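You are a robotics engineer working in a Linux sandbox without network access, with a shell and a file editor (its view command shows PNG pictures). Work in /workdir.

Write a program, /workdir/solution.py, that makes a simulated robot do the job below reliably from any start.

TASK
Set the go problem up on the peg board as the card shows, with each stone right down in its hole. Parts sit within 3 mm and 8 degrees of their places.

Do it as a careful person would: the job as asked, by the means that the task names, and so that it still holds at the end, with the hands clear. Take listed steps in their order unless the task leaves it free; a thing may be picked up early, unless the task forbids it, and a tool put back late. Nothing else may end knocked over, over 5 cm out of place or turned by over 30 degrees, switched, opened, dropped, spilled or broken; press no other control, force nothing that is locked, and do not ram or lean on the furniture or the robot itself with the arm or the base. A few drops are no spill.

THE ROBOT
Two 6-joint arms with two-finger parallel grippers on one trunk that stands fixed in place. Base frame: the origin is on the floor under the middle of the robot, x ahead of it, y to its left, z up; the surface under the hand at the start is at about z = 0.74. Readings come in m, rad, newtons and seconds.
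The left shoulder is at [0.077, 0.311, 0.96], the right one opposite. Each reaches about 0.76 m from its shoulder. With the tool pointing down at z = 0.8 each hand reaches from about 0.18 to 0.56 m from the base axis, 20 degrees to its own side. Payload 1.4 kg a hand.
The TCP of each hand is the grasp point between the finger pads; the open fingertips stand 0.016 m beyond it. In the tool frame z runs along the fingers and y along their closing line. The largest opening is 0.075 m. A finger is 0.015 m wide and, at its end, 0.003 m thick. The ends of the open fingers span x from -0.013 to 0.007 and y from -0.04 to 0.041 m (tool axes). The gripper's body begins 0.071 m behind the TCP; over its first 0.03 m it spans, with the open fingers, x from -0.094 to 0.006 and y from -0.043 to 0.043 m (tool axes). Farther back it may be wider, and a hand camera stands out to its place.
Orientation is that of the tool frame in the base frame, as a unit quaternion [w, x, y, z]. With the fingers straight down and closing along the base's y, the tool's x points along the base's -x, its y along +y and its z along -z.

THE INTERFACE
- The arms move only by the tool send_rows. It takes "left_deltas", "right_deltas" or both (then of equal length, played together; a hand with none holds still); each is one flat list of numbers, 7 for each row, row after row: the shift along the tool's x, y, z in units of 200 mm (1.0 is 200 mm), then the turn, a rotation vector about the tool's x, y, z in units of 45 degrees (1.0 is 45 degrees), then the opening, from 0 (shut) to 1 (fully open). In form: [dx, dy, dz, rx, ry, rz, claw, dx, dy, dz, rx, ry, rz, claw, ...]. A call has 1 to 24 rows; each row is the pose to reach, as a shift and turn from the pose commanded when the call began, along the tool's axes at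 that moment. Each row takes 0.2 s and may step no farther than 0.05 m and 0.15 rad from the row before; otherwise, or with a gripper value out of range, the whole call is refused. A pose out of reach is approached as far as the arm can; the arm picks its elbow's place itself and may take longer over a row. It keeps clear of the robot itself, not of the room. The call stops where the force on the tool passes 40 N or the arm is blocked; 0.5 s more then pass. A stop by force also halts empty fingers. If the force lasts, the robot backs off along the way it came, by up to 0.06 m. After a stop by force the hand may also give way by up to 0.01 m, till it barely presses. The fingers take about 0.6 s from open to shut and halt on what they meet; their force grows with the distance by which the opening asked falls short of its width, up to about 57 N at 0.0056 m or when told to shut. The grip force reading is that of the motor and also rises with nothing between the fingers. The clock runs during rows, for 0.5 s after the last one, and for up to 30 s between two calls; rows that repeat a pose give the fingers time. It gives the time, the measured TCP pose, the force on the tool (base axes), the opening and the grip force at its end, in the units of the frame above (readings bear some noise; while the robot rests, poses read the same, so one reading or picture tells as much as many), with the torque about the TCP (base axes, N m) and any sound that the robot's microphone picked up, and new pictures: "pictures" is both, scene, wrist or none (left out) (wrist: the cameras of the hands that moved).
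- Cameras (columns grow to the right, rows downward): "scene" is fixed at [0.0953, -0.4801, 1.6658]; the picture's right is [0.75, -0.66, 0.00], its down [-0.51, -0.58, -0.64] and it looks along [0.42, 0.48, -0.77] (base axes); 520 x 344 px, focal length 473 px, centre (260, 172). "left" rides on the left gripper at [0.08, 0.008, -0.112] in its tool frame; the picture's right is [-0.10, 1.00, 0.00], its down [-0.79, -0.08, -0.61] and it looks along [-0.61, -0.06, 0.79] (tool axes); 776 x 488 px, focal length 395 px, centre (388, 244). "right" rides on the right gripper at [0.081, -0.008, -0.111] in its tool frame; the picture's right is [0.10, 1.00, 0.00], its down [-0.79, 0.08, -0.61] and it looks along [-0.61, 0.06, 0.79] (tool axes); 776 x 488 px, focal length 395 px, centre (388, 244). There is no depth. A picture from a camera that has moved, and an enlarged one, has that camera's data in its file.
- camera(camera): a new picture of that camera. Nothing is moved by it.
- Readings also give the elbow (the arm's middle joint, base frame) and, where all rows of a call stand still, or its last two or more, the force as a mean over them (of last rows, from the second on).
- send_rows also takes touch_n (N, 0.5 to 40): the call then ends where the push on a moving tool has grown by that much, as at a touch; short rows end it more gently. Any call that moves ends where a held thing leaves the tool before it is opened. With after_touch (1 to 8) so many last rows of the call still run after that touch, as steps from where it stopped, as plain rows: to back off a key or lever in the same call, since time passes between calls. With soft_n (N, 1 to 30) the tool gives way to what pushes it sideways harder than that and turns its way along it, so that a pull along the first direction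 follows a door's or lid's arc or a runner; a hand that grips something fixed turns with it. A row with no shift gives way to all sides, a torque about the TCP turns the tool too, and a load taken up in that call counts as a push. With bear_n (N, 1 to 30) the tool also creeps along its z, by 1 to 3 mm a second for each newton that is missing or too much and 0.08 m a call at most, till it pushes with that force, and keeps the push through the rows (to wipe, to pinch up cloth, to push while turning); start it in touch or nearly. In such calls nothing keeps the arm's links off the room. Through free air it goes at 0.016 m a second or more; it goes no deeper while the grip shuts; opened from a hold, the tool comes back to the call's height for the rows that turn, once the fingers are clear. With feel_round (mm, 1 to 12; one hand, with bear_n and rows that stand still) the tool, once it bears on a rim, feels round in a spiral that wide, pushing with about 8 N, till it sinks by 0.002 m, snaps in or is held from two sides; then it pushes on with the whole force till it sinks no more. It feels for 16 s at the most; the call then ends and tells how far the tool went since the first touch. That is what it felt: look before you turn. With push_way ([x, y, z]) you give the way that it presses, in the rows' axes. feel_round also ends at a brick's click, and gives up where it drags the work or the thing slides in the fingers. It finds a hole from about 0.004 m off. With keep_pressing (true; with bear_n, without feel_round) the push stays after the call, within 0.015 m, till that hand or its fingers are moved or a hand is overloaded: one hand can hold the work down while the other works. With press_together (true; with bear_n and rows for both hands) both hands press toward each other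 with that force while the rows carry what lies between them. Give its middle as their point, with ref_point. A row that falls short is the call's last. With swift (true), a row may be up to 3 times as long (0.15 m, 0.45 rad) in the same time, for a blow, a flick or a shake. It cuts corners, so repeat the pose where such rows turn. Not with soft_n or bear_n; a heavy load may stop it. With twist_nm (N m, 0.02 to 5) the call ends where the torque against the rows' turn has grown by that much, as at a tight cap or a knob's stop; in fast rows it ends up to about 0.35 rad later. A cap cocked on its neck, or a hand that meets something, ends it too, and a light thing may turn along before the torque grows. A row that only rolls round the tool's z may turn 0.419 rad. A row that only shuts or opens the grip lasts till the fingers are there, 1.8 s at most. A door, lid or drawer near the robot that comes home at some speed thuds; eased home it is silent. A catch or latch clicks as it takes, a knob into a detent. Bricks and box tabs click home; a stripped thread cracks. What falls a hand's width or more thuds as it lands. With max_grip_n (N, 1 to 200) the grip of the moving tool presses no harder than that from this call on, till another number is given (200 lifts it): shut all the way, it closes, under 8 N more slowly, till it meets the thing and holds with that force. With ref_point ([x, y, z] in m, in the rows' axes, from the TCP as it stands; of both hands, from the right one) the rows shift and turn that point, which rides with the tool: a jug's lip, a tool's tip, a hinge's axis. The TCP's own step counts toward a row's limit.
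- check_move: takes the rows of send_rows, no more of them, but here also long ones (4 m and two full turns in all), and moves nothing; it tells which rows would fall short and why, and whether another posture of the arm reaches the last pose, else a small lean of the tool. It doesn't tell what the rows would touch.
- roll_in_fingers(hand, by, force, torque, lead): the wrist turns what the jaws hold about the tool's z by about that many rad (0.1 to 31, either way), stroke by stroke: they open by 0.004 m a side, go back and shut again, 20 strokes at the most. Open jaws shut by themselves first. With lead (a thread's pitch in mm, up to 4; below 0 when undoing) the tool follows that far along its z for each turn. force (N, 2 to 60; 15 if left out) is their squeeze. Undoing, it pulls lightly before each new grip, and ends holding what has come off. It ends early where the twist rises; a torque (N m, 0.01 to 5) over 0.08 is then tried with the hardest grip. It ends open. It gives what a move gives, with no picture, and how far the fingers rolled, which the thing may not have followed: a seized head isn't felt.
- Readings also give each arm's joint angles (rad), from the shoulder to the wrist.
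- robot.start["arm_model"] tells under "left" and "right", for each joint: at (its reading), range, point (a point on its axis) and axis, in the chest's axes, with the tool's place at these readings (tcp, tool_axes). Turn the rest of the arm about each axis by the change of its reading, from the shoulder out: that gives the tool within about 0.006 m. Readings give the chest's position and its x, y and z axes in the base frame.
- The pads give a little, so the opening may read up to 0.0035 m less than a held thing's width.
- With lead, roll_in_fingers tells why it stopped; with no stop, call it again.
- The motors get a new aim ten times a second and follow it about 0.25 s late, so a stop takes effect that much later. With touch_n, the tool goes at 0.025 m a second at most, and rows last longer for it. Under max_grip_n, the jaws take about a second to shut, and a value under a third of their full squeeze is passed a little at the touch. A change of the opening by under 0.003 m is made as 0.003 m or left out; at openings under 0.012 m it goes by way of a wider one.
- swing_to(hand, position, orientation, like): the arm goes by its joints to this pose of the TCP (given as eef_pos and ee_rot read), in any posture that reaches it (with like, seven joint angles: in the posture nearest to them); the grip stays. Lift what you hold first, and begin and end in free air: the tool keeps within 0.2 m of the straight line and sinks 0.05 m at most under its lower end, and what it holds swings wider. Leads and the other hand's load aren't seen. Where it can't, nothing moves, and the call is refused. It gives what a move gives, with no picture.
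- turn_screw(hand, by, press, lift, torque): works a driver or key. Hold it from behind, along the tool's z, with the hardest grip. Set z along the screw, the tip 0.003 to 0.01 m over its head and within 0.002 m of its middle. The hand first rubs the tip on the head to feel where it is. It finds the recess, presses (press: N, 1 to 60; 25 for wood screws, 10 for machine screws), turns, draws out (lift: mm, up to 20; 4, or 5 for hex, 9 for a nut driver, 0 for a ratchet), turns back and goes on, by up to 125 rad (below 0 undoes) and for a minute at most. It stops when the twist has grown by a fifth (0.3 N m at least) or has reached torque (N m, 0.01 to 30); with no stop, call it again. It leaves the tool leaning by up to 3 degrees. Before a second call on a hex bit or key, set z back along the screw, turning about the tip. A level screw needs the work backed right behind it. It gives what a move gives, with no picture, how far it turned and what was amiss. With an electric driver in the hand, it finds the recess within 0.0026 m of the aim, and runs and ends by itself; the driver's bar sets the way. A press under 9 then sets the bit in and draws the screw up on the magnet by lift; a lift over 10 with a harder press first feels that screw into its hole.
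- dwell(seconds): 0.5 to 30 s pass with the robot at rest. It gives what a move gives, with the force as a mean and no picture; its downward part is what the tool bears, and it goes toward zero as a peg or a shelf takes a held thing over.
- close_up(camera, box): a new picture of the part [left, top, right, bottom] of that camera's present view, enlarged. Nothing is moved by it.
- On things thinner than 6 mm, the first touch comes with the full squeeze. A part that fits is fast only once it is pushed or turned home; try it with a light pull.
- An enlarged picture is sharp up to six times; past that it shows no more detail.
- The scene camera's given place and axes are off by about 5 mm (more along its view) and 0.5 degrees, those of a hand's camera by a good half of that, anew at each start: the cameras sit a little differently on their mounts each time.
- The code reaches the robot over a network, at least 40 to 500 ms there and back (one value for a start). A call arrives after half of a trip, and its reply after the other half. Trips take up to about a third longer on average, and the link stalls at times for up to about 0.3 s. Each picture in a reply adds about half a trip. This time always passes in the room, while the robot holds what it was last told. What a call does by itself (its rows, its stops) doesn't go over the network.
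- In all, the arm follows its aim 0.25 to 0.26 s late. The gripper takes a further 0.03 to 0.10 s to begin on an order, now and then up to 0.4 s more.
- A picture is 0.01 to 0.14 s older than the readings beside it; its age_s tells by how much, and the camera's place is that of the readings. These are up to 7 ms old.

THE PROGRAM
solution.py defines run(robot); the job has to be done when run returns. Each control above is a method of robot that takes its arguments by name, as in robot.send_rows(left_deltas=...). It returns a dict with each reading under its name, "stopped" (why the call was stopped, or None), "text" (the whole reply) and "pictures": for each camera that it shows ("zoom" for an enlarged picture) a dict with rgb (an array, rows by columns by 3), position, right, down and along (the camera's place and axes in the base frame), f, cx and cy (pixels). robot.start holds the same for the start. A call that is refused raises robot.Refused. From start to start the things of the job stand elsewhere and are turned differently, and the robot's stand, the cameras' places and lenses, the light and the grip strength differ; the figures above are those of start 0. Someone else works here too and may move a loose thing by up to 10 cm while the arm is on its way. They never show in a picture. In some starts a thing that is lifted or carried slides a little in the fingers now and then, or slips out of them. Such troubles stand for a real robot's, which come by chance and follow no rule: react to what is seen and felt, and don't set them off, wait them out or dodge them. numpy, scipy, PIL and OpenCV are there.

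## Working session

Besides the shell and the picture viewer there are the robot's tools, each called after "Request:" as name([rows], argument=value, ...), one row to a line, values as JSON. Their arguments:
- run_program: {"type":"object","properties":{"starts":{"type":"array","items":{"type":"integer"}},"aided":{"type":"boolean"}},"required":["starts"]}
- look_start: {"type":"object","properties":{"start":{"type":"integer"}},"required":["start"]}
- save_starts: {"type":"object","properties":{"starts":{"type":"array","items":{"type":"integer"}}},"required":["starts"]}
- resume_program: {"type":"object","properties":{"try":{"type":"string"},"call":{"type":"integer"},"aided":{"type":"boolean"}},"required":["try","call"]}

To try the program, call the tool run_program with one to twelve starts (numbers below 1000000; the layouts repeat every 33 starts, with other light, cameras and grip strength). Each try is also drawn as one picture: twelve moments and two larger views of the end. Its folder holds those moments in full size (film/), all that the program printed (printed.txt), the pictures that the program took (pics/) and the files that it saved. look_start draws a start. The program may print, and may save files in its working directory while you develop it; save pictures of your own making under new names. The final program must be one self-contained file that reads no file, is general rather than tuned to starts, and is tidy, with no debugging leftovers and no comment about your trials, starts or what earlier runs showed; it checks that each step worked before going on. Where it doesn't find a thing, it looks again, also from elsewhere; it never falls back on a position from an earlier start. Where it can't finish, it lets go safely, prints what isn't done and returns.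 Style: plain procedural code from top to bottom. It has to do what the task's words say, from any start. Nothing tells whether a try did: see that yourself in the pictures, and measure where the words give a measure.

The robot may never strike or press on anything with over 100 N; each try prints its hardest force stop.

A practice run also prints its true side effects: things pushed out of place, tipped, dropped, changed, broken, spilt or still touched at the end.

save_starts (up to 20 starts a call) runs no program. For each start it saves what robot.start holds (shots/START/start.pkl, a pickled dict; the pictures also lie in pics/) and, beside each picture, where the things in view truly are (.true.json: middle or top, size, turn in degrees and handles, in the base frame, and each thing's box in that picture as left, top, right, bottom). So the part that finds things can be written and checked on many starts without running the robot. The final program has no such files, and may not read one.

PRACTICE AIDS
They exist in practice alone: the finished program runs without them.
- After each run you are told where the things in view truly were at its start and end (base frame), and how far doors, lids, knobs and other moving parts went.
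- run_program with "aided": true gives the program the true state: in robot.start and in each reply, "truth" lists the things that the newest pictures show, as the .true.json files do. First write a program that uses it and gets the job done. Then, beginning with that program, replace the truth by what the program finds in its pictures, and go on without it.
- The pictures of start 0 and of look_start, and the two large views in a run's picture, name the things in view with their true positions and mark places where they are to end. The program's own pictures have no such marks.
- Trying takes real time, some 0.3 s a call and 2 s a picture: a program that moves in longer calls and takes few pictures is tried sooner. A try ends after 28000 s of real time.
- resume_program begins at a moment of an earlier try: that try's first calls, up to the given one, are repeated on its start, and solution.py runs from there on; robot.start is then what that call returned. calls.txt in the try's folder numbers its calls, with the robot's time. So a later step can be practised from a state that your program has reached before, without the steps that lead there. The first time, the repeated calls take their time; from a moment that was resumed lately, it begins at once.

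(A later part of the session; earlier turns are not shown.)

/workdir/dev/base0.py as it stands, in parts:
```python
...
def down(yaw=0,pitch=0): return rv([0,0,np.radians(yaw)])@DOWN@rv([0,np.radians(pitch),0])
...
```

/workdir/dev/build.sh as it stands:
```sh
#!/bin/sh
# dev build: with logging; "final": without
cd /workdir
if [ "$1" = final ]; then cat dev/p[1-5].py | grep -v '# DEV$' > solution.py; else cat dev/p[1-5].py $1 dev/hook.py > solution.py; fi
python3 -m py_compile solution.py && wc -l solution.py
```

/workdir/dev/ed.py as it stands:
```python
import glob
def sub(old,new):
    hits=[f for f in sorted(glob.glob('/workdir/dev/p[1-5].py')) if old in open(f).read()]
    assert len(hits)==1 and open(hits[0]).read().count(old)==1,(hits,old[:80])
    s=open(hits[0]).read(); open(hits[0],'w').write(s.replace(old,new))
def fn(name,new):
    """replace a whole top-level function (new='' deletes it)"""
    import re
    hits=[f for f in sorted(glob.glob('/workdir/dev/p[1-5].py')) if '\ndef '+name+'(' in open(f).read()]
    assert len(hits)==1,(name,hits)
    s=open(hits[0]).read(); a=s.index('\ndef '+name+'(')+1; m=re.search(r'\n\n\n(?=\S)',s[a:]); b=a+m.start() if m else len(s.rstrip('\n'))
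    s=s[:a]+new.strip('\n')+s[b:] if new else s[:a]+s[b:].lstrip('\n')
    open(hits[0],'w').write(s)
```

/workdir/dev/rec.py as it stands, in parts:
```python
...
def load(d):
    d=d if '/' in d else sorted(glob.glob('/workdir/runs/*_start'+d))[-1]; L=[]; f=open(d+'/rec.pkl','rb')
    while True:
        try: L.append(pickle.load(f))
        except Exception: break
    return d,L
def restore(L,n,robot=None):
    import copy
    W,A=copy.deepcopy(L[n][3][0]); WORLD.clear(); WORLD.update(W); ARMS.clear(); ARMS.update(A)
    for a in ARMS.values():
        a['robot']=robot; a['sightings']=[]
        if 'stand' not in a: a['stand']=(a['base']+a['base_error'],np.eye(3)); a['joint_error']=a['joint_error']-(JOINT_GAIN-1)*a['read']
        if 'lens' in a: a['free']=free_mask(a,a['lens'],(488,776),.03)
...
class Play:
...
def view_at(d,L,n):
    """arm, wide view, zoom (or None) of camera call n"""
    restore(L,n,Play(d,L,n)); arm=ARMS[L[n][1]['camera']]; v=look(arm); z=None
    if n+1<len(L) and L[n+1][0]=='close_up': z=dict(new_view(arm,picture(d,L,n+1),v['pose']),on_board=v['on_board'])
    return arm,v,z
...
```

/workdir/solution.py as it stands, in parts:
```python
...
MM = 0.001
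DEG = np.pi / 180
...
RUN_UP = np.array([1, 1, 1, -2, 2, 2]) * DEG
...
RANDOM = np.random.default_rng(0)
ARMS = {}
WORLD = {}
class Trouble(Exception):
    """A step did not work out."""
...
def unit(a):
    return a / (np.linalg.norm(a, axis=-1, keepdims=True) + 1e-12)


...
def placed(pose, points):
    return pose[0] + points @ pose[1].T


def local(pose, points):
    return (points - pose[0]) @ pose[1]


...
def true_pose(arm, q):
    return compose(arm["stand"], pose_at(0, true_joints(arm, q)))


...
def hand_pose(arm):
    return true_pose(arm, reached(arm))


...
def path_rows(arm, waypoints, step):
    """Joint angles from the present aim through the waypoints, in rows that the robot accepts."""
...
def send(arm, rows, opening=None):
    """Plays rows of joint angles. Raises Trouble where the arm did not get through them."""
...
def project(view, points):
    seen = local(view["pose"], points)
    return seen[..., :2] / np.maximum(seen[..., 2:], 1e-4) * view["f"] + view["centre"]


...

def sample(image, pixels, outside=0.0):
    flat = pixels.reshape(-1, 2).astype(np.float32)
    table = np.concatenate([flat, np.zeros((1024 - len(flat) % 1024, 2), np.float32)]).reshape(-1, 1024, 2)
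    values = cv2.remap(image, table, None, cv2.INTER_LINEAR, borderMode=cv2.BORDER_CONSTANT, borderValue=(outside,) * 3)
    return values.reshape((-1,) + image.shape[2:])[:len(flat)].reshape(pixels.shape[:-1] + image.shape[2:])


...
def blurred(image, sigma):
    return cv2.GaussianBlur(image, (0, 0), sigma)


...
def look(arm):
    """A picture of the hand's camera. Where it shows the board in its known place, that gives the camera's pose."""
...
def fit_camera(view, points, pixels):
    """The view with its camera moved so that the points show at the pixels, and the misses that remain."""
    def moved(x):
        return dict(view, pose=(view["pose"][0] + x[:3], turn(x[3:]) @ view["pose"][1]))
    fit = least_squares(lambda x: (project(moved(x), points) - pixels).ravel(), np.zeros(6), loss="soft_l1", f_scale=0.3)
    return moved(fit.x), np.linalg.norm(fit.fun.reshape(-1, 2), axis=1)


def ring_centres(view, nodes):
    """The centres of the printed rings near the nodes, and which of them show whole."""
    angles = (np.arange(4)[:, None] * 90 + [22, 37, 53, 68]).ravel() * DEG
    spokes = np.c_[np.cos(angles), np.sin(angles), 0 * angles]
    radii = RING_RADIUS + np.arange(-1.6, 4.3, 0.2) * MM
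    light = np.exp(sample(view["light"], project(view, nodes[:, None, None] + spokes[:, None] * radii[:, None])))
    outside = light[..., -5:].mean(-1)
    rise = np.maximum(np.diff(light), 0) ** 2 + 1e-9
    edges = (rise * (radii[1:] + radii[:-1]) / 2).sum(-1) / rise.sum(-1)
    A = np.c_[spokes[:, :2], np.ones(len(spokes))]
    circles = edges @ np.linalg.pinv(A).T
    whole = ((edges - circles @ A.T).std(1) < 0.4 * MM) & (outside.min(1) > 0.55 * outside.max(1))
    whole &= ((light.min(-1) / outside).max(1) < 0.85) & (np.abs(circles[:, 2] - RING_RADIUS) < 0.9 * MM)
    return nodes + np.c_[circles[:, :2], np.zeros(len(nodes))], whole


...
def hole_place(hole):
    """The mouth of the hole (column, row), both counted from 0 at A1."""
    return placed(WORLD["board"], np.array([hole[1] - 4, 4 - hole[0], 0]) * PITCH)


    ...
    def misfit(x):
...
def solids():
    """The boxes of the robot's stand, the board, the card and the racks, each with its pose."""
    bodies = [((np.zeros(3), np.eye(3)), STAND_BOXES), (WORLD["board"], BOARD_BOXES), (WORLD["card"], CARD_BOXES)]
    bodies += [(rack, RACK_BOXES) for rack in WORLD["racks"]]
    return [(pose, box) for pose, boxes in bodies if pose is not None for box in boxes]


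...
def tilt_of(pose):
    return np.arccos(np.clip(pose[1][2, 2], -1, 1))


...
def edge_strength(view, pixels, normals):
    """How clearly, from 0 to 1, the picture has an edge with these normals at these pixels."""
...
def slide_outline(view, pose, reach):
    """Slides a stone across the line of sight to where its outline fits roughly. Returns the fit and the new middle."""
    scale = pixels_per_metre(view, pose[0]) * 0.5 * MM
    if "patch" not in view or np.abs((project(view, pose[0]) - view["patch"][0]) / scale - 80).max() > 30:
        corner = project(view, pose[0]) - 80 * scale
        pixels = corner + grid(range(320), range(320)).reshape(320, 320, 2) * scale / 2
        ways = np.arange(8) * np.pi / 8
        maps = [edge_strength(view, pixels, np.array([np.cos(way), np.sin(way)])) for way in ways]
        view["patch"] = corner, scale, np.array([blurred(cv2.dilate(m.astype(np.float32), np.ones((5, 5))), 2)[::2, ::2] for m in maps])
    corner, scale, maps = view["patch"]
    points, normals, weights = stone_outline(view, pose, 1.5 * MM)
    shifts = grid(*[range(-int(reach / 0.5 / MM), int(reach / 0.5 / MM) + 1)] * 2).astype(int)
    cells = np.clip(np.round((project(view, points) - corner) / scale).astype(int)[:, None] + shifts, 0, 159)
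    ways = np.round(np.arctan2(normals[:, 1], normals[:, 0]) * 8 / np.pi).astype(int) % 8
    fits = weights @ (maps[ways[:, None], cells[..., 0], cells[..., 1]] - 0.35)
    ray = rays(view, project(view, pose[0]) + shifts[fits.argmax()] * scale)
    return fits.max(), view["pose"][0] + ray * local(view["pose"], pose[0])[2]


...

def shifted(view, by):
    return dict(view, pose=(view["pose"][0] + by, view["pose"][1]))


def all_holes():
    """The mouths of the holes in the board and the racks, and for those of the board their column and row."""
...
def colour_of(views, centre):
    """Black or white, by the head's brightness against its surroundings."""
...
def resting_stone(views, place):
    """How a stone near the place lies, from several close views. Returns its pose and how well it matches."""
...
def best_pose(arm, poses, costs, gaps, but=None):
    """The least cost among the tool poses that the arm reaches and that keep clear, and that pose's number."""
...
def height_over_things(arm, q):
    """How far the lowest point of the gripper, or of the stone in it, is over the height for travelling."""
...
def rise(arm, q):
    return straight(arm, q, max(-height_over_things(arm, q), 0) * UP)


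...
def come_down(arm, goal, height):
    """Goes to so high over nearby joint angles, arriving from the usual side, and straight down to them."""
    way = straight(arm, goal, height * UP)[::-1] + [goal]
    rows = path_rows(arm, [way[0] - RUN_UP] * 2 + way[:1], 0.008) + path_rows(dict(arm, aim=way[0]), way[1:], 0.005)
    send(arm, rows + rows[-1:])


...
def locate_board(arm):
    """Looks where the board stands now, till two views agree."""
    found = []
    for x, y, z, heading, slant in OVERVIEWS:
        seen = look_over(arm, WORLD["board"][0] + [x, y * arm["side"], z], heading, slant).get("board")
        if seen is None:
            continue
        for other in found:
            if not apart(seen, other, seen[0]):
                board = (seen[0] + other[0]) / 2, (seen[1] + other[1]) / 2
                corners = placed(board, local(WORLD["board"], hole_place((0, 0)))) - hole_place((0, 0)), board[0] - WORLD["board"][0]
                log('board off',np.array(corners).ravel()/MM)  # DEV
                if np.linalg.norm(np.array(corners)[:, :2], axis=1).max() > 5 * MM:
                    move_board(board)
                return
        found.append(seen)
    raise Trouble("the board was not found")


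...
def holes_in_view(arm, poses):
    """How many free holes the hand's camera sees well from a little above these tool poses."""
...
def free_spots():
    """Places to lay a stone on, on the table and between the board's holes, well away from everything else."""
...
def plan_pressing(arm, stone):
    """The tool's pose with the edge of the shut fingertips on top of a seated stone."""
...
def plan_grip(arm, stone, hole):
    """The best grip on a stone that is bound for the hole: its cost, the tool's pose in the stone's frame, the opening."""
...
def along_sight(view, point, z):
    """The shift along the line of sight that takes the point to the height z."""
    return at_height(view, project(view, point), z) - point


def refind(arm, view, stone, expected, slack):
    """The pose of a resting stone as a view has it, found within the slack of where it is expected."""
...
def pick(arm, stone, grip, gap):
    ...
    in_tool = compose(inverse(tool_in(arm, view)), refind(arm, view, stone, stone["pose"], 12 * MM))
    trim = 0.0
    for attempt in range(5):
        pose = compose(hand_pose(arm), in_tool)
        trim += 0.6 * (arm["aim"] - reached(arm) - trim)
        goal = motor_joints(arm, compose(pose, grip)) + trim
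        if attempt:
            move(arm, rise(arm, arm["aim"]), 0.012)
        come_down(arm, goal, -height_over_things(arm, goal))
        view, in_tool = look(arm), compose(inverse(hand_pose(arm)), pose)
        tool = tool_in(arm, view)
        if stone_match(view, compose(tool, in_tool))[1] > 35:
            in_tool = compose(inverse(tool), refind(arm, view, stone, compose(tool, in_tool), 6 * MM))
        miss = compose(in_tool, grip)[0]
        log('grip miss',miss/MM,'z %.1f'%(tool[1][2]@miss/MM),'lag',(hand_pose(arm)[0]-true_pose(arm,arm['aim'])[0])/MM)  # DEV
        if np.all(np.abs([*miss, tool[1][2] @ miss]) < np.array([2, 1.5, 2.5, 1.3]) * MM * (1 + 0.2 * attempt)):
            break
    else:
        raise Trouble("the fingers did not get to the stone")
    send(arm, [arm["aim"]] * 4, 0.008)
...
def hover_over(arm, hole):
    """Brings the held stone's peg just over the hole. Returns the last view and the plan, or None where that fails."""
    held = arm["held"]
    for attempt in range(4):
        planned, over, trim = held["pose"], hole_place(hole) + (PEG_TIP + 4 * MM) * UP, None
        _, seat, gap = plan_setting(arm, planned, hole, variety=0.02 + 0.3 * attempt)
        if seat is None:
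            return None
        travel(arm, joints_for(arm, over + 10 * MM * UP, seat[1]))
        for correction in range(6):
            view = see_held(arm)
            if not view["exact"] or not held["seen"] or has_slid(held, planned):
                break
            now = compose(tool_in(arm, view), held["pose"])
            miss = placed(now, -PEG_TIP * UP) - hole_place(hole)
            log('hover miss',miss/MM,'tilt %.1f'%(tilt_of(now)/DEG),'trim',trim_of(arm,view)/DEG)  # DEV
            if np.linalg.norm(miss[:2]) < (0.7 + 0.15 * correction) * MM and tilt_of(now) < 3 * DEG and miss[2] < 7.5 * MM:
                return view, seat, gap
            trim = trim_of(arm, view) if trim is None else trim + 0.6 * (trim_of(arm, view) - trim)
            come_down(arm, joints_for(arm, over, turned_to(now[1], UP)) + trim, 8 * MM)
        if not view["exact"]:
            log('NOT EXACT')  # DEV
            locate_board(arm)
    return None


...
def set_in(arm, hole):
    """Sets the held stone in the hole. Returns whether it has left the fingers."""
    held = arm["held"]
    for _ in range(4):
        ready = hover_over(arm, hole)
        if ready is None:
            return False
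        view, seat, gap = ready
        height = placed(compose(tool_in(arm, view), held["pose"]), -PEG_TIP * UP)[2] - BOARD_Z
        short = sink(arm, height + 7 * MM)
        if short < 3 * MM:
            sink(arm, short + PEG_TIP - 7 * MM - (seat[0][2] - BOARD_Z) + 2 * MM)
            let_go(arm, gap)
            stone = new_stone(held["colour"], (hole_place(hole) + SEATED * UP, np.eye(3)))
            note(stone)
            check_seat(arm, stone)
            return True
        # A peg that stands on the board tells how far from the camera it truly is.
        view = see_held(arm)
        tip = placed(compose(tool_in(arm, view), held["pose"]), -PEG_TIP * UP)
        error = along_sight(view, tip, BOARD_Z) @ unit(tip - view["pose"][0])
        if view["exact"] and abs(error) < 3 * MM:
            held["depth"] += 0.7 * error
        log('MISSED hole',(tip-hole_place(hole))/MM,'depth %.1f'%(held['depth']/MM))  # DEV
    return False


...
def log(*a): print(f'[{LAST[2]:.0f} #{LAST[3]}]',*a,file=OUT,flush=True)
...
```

View /workdir/v.png

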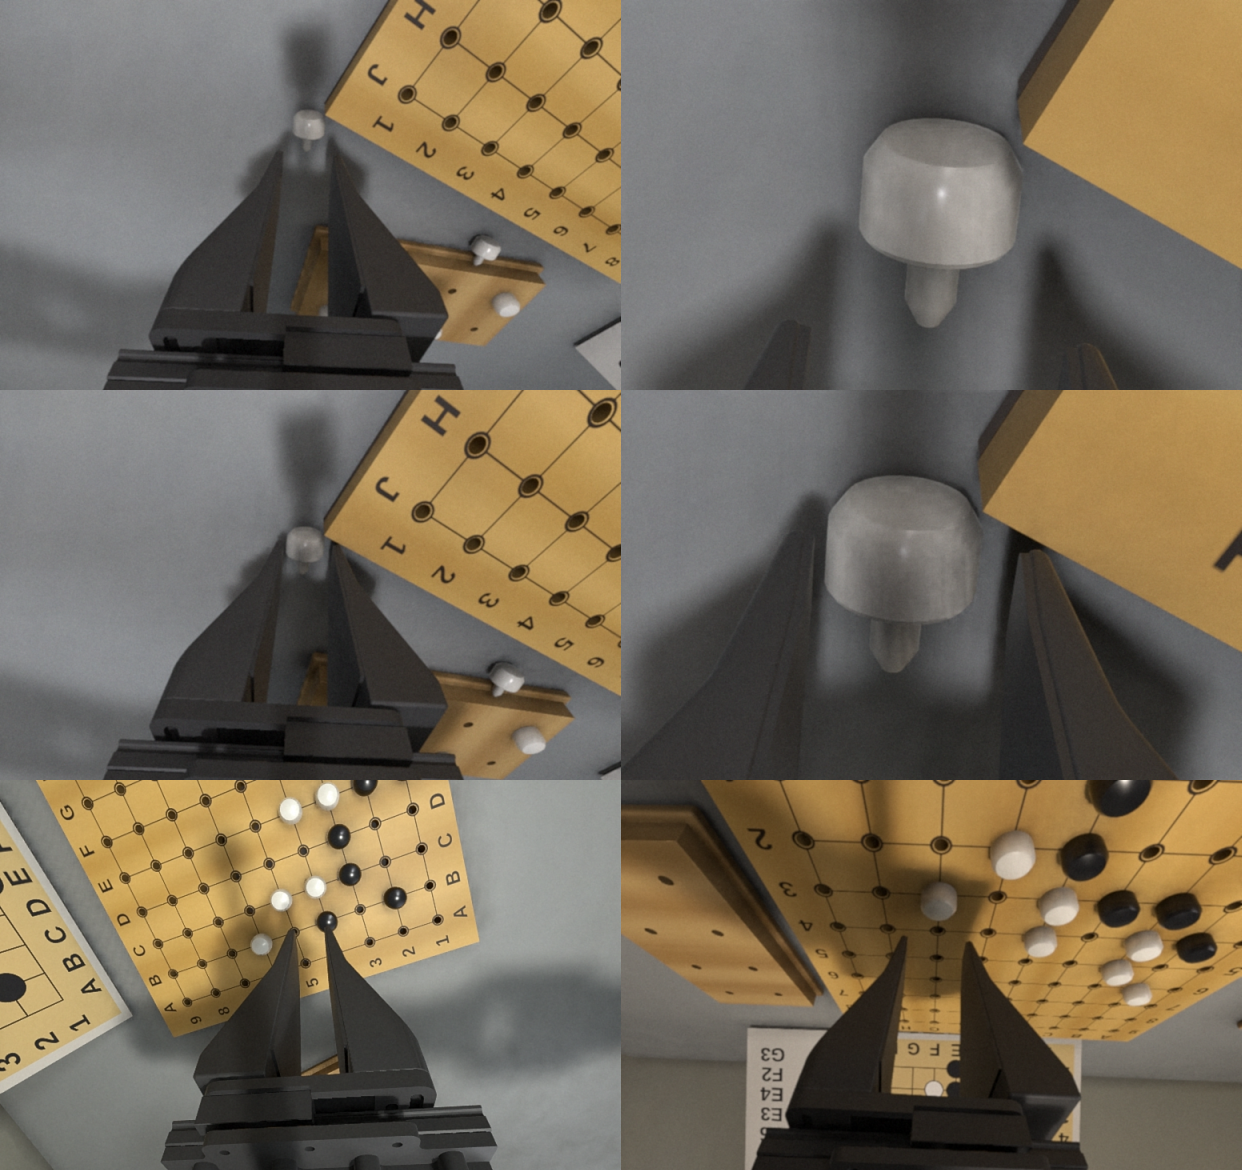

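```bash
cd /workdir; python3 - <<'E'
import glob,re,numpy as np
Z=[]
for f in sorted(glob.glob('runs/01[678]_*/out.txt')+glob.glob('runs/021_*/out.txt')):
    L=open(f).read().split('\n'); G=[(i,l) for i,l in enumerate(L) if 'grip miss' in l or 'PLAN' in l or 'shut gap' in l or 'TROUBLE' in l]
    for k,(i,l) in enumerate(G):
        if 'grip miss' not in l: continue
        z=float(re.search(r' z (\S+)',l)[1]); lag=np.array(re.search(r'lag \[(.*)\]',l)[1].split(),float); Z.append((z,lag[2]))
        if z<-3.5:
            print(f[5:17],l[:100]); 
            for j in (1,):
                if k+j<len(G): print('       ->',G[k+j][1][:100])
Z=np.array(Z); print(len(Z),np.percentile(Z,[1,5,25,50,75,95,99],axis=0).T)
E
```

```text
016_start134 [1102 #504] grip miss [ 2.711 -0.624  3.34 ] z -4.1 lag [-0.66   0.274  1.702]
       -> [1111 #508] grip miss [ 0.58  -0.936  1.052] z -1.2 lag [-0.335 -0.086  1.551]
018_start159 [577 #318] grip miss [ 6.257 -2.512  4.01 ] z -7.0 lag [-1.317  0.408  4.059]
       -> [585 #323] grip miss [-3.228 -0.667  0.412] z 1.2 lag [-0.735  0.302  2.586]
018_start180 [1755 #714] grip miss [-2.358  1.193  3.135] z -3.8 lag [-0.296 -0.409  0.044]
       -> [1764 #718] grip miss [-0.654 -0.341  1.781] z -1.9 lag [ 0.653 -0.302  0.496]
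021_start217 [490 #236] grip miss [-1.159 -1.229 15.759] z -15.8 lag [-2.165  0.294  9.237]
       -> [499 #240] TROUBLE the right arm stopped: stopped in row 20 (right hand): the force on the tool pass
021_start225 [647 #286] grip miss [ 6.522 -2.454  4.113] z -7.2 lag [-1.389  0.488  2.909]
       -> [658 #291] grip miss [-3.434  0.74   1.115] z 1.0 lag [-0.602  0.042  2.909]
745 [[-2.8     -2.      -1.      -0.5      0.       0.6      1.     ]
 [-0.96732 -0.584    0.057    0.455    0.992    1.8442   2.77148]]
```

```bash
cd /workdir; mkdir -p dev/old021; cp dev/p?.py dev/old021/; cat > /tmp/e4.py <<'E'
exec(open('/workdir/dev/ed.py').read())
sub('''        come_down(arm, goal, -height_over_things(arm, goal))
''','''        come_down(arm, goal, -height_over_things(arm, goal))
        if hand_pose(arm)[0][2] > true_pose(arm, goal)[0][2] + 5 * MM:
            raise Trouble("the fingers met something on their way to a stone")
''')
sub('''                corners = placed(board, local(WORLD["board"], hole_place((0, 0)))) - hole_place((0, 0)), board[0] - WORLD["board"][0]
                log('board off',np.array(corners).ravel()/MM)  # DEV
                if np.linalg.norm(np.array(corners)[:, :2], axis=1).max() > 5 * MM:''','''                marks = np.array([hole_place((0, 0)), hole_place((4, 4))])
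                shifts = placed(board, local(WORLD["board"], marks)) - marks
                log('board off',shifts.ravel()/MM)  # DEV
                if np.linalg.norm(shifts[:, :2], axis=1).max() > 5 * MM:''')
E
python3 /tmp/e4.py; sh dev/build.sh final; grep -n "DEV\|log(\|LAST\|open(\|pickle\|start [0-9]\|trial" solution.py | grep -v "np.log("; awk 'length>140' solution.py | cut -c1-170; python3 - <<'E'
import ast,re,builtins
src=open('/workdir/solution.py').read(); t=ast.parse(src)
top=[n.name for n in t.body if isinstance(n,(ast.FunctionDef,ast.ClassDef))]+[x.id for n in t.body if isinstance(n,ast.Assign) for g in n.targets for x in ast.walk(g) if isinstance(x,ast.Name)]
print('unused',[n for n in top if len(re.findall(r'\b'+n+r'\b',src))<2])
known=set(top)|set(dir(builtins))|{'cv2','np','least_squares','cKDTree','Rotation'}
for f in t.body:
    if isinstance(f,ast.FunctionDef):
        st={x.id for x in ast.walk(f) if isinstance(x,ast.Name) and isinstance(x.ctx,ast.Store)}|{x.arg for x in ast.walk(f) if isinstance(x,ast.arg)}|{x.name for x in ast.walk(f) if isinstance(x,(ast.FunctionDef,ast.ExceptHandler))}
        ld={x.id for x in ast.walk(f) if isinstance(x,ast.Name) and isinstance(x.ctx,ast.Load)}
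        if ld-st-known: print('undefined',f.name,ld-st-known)
        if st-ld-{f.name,'_',None}: print('unused local',f.name,st-ld-{f.name,'_',None})
        if (st-{f.name})&set(top): print('shadow',f.name,(st-{f.name})&set(top))
for k in set(re.findall(r'"([a-z_]+)":',src))|set(re.findall(r'\b([a-z_]+)=',src)):
    if '["'+k+'"]' not in src and '("'+k+'")' not in src and '"'+k+'":' in src: print('key never read',k)
E
```

```text
1769 solution.py
    """Fits the errors of the joints, the arms' stands, the cameras' mounts and the board's pose to all sightings. Returns the worst misfit."""
    return np.c_[radius * cos, radius * sin, height], unit(np.c_[outward * cos - around * sin, outward * sin + around * cos, upward]), weights
            ratios.append(np.median(sample(view["light"], project(view, inside))) - np.median(sample(view["light"], project(view, outside))))
    k = best_pose(arm, poses, 0.3 * slant + 0.1 * np.maximum(20 - holes_in_view(arm, poses), 0) + 0.1 * RANDOM.random(len(R)), 0.0, stone)[1]
        heading, slant, margin, depth = grid(np.arange(0, 360, 10) * DEG, np.arange(-10, 41, 10) * DEG, [7 * MM, 3 * MM], [6 * MM, 3 * MM]).T
unused ['run']
shadow ring_centres {'rise'}
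unused local calibrate {'attempt'}
key never read white
key never read black
key never read _deltas
```

```bash
cd /workdir; awk 'length>130 {print FILENAME":"FNR": "$0}' dev/p[1-5].py | grep -v '# DEV$'; awk 'length>120' solution.py | wc -l
```

```text
dev/p1.py:207:             "joint_error": np.zeros(6), "lag": np.zeros(6), "given_mount": mount, "mount": mount, "fingertips": None, "sightings": [],
dev/p2.py:249:     seen = fit_camera(dict(view, pose=(view["pose"][0] - (spots - nodes).mean(0), view["pose"][1])), nodes, project(view, spots))[0]
dev/p2.py:302:     """Fits the errors of the joints, the arms' stands, the cameras' mounts and the board's pose to all sightings. Returns the worst misfit."""
dev/p2.py:306:     spread = np.r_[np.array([1.5, 1, 1, 3, 3, 3]) * DEG, np.array([1, 1, 4]) * MM, [1.5 * DEG] * 2, [4 * MM] * 3, [0.35 * DEG] * 3]
dev/p3.py:153:     return np.c_[radius * cos, radius * sin, height], unit(np.c_[outward * cos - around * sin, outward * sin + around * cos, upward]), weights
dev/p3.py:215:         view["patch"] = corner, scale, np.array([blurred(cv2.dilate(m.astype(np.float32), np.ones((5, 5))), 2)[::2, ::2] for m in maps])
dev/p3.py:263:             ratios.append(np.median(sample(view["light"], project(view, inside))) - np.median(sample(view["light"], project(view, outside))))
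dev/p3.py:282:         guesses = [guess for guess in guesses if guess[1] @ axis < np.cos(22 * DEG) or abs(guess[2][0][2] - middles[0][2]) > 13 * MM]
dev/p4.py:35:     """What it costs the arm to take up tool poses and to rise from them: much when it is nearly stretched, infinite out of reach."""
dev/p4.py:100:     send(arm, path_rows(arm, path, 0.045) + path_rows(dict(arm, aim=path[-1]), down[1:] + [goal - RUN_UP] * 2 + [goal] * 2, 0.012), opening)
dev/p4.py:242:     """Views that together show the whole work place, from other sides each time; widely takes in all of the table within reach."""
dev/p4.py:263:     """Looks the table over and notes the board, the racks and the stones afresh. More effort looks farther and at fainter hints."""
dev/p4.py:296:         WORLD["stones"] = [known for known in WORLD["stones"] if np.linalg.norm(known["pose"][0] - stone["pose"][0]) > 11 * MM] + [stone]
dev/p4.py:353:     edge = np.min([(np.abs(local(pose, table) - box.mean(0)) - np.ptp(box, axis=0) / 2)[:, :2].max(1) for pose, box in solids()], axis=0)
dev/p4.py:395:     k = best_pose(arm, poses, 0.3 * slant + 0.1 * np.maximum(20 - holes_in_view(arm, poses), 0) + 0.1 * RANDOM.random(len(R)), 0.0, stone)[1]
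dev/p4.py:423:         heading, slant, margin, depth = grid(np.arange(0, 360, 10) * DEG, np.arange(-10, 41, 10) * DEG, [7 * MM, 3 * MM], [6 * MM, 3 * MM]).T
dev/p4.py:433:     costs += np.where((slant < 46 * DEG) & (np.abs(tool[:, 2, 1]) < 0.4), 0.15 * (slant / (35 * DEG)) ** 4 + 3 * tool[:, 2, 1] ** 2, np.inf)
dev/p5.py:24:     if fit < 0.2 * max(size, 45) or pose[1][:, 2] @ expected[1][:, 2] < np.cos(12 * DEG) or abs(centre[2] - stone["pose"][0][2]) > 9 * MM:
dev/p5.py:26:     return centre + along_sight(view, centre, stone["pose"][0][2]) * (1 if view["exact"] and stone["seated"] else 0.3), expected[1]
62
```

```bash
cd /workdir; cat > /tmp/e5.py <<'E'
exec(open('/workdir/dev/ed.py').read())
sub('''"joint_error": np.zeros(6), "lag": np.zeros(6), "given_mount": mount, "mount": mount, "fingertips": None, "sightings": [],
            "balance": np.ones(3, np.float32), "aim"''','''"joint_error": np.zeros(6), "lag": np.zeros(6), "given_mount": mount, "mount": mount, "fingertips": None,
            "sightings": [], "balance": np.ones(3, np.float32), "aim"''')
sub('''    seen = fit_camera(dict(view, pose=(view["pose"][0] - (spots - nodes).mean(0), view["pose"][1])), nodes, project(view, spots))[0]
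''','''    seen = fit_camera(shifted(view, (nodes - spots).mean(0)), nodes, project(view, spots))[0]
''')
fn('shifted','')
sub('''def sample(image''','''def shifted(view, by):
    return dict(view, pose=(view["pose"][0] + by, view["pose"][1]))


def sample(image''')
sub("Fits the errors of the joints, the arms' stands, the cameras' mounts and the board's pose to all sightings. Returns the worst misfit.","Fits the board's pose and each arm's joints, stand and camera mount to all sightings. Returns the worst misfit.")
sub('''    spread = np.r_[np.array([1.5, 1, 1, 3, 3, 3]) * DEG, np.array([1, 1, 4]) * MM, [1.5 * DEG] * 2, [4 * MM] * 3, [0.35 * DEG] * 3]
''','''    spread = np.r_[np.array([1.5, 1, 1, 3, 3, 3]) * DEG, np.array([1, 1, 4]) * MM, [1.5 * DEG] * 2,
                   [4 * MM] * 3, [0.35 * DEG] * 3]
''')
sub('''    return np.c_[radius * cos, radius * sin, height], unit(np.c_[outward * cos - around * sin, outward * sin + around * cos, upward]), weights
''','''    tangents = unit(np.c_[outward * cos - around * sin, outward * sin + around * cos, upward])
    return np.c_[radius * cos, radius * sin, height], tangents, weights
''')
sub('''        maps = [edge_strength(view, pixels, np.array([np.cos(way), np.sin(way)])) for way in ways]
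        view["patch"] = corner, scale, np.array([blurred(cv2.dilate(m.astype(np.float32), np.ones((5, 5))), 2)[::2, ::2] for m in maps])
''','''        maps = [edge_strength(view, pixels, np.array([np.cos(way), np.sin(way)])).astype(np.float32) for way in ways]
        view["patch"] = corner, scale, np.array([blurred(cv2.dilate(m, np.ones((5, 5))), 2)[::2, ::2] for m in maps])
''')
sub('''            ratios.append(np.median(sample(view["light"], project(view, inside))) - np.median(sample(view["light"], project(view, outside))))
''','''            head, ground = (np.median(sample(view["light"], project(view, points))) for points in (inside, outside))
            ratios.append(head - ground)
''')
sub('''if guess[1] @ axis < np.cos(22 * DEG) or abs(guess[2][0][2]''','''
                   if guess[1] @ axis < np.cos(22 * DEG) or abs(guess[2][0][2]''')
sub('for guess in guesses \n','for guess in guesses\n')
sub("What it costs the arm to take up tool poses and to rise from them: much when it is nearly stretched, infinite out of reach.","The cost of taking up tool poses and rising from them: high with the arm nearly stretched, infinite out of reach.")
sub('''    send(arm, path_rows(arm, path, 0.045) + path_rows(dict(arm, aim=path[-1]), down[1:] + [goal - RUN_UP] * 2 + [goal] * 2, 0.012), opening)
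''','''    descent = path_rows(dict(arm, aim=path[-1]), down[1:] + [goal - RUN_UP] * 2 + [goal] * 2, 0.012)
    send(arm, path_rows(arm, path, 0.045) + descent, opening)
''')
sub("Views that together show the whole work place, from other sides each time; widely takes in all of the table within reach.","Views that together show the work place, from other sides each time; widely, all of the table within reach.")
sub("Looks the table over and notes the board, the racks and the stones afresh. More effort looks farther and at fainter hints.","Notes the board, the racks and the stones afresh. With more effort it looks farther and at fainter hints.")
sub('''        WORLD["stones"] = [known for known in WORLD["stones"] if np.linalg.norm(known["pose"][0] - stone["pose"][0]) > 11 * MM] + [stone]
''','''        others = [known for known in WORLD["stones"] if np.linalg.norm(known["pose"][0] - stone["pose"][0]) > 11 * MM]
        WORLD["stones"] = others + [stone]
''')
sub('''[:, :2].max(1) for pose, box in solids()], axis=0)''','''[:, :2].max(1)
                   for pose, box in solids()], axis=0)''')
sub('''    k = best_pose(arm, poses, 0.3 * slant + 0.1 * np.maximum(20 - holes_in_view(arm, poses), 0) + 0.1 * RANDOM.random(len(R)), 0.0, stone)[1]
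''','''    costs = 0.3 * slant + 0.1 * np.maximum(20 - holes_in_view(arm, poses), 0) + 0.1 * RANDOM.random(len(R))
    k = best_pose(arm, poses, costs, 0.0, stone)[1]
''')
sub('''np.arange(-10, 41, 10) * DEG, [7 * MM, 3 * MM], [6 * MM, 3 * MM]).T''','''np.arange(-10, 41, 10) * DEG,
                                             [7 * MM, 3 * MM], [6 * MM, 3 * MM]).T''')
sub('''    costs += np.where((slant < 46 * DEG) & (np.abs(tool[:, 2, 1]) < 0.4), 0.15 * (slant / (35 * DEG)) ** 4 + 3 * tool[:, 2, 1] ** 2, np.inf)
''','''    from_above = (slant < 46 * DEG) & (np.abs(tool[:, 2, 1]) < 0.4)
    costs += np.where(from_above, 0.15 * (slant / (35 * DEG)) ** 4 + 3 * tool[:, 2, 1] ** 2, np.inf)
''')
sub('''    if fit < 0.2 * max(size, 45) or pose[1][:, 2] @ expected[1][:, 2] < np.cos(12 * DEG) or abs(centre[2] - stone["pose"][0][2]) > 9 * MM:
''','''    turned = pose[1][:, 2] @ expected[1][:, 2] < np.cos(12 * DEG)
    if fit < 0.2 * max(size, 45) or turned or abs(centre[2] - stone["pose"][0][2]) > 9 * MM:
''')
sub('''    return centre + along_sight(view, centre, stone["pose"][0][2]) * (1 if view["exact"] and stone["seated"] else 0.3), expected[1]
''','''    trust_in_height = 1 if view["exact"] and stone["seated"] else 0.3
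    return centre + trust_in_height * along_sight(view, centre, stone["pose"][0][2]), expected[1]
''')
sub('''    rise = np.maximum(np.diff(light), 0) ** 2 + 1e-9
    edges = (rise * (radii[1:] + radii[:-1]) / 2).sum(-1) / rise.sum(-1)''','''    steps = np.maximum(np.diff(light), 0) ** 2 + 1e-9
    edges = (steps * (radii[1:] + radii[:-1]) / 2).sum(-1) / steps.sum(-1)''')
sub('''    for attempt in range(4):
        WORLD.update(board=None''','''    for _ in range(4):
        WORLD.update(board=None''')
E
python3 /tmp/e5.py; sh dev/build.sh final; awk 'length>130' solution.py; diff <(cat dev/old021/p[1-5].py | grep -v '# DEV$') solution.py | grep -c '^[<>]'; python3 - <<'E'
exec(open('/workdir/dev/rec.py').read())
# the tidied code gives the same results on recorded pictures
d,L=load('/workdir/runs/021_start217')
views=[view_at(d,L,n)[2] for n in range(115,128) if L[n][0]=='camera']
pose,m=resting_stone(views,np.array([.528,-.206,.753])); print(pose[0],tilt_of(pose)/DEG,m,colour_of(views,pose[0]))
restore(L,230); st=[s for s in WORLD['stones'] if not s['seated']]
for s in st: print(plan_grip(ARMS['right'],s,(1,5))[0])
restore(L,232,Play(d,L,232)); a=ARMS['right']; v=look(a); s=[s for s in WORLD['stones'] if not s['seated']][0]; print(v['exact'],refind(a,v,s,s['pose'],.012)[0])
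restore(L,len(L)-5); print(plan_pressing(ARMS['left'],WORLD['stones'][0])[0],len(free_spots()))
E
```

```text
1781 solution.py
75
[ 0.528 -0.206  0.749] 99.08448811556751 0.449067112048558 white
2.6793172859697627
refind white match 0.42 size 169 off [ 0.523  0.12  -0.988] dz -1.0 axis 0.3 B pics/272_zoom.png
True [ 0.365 -0.18   0.748]
[0.558 0.068 0.789] 109
```

```bash
cd /workdir; md5sum solution.py
```

```text
5438b9223b9b4c30c95c4efa3b93197b  solution.py
```

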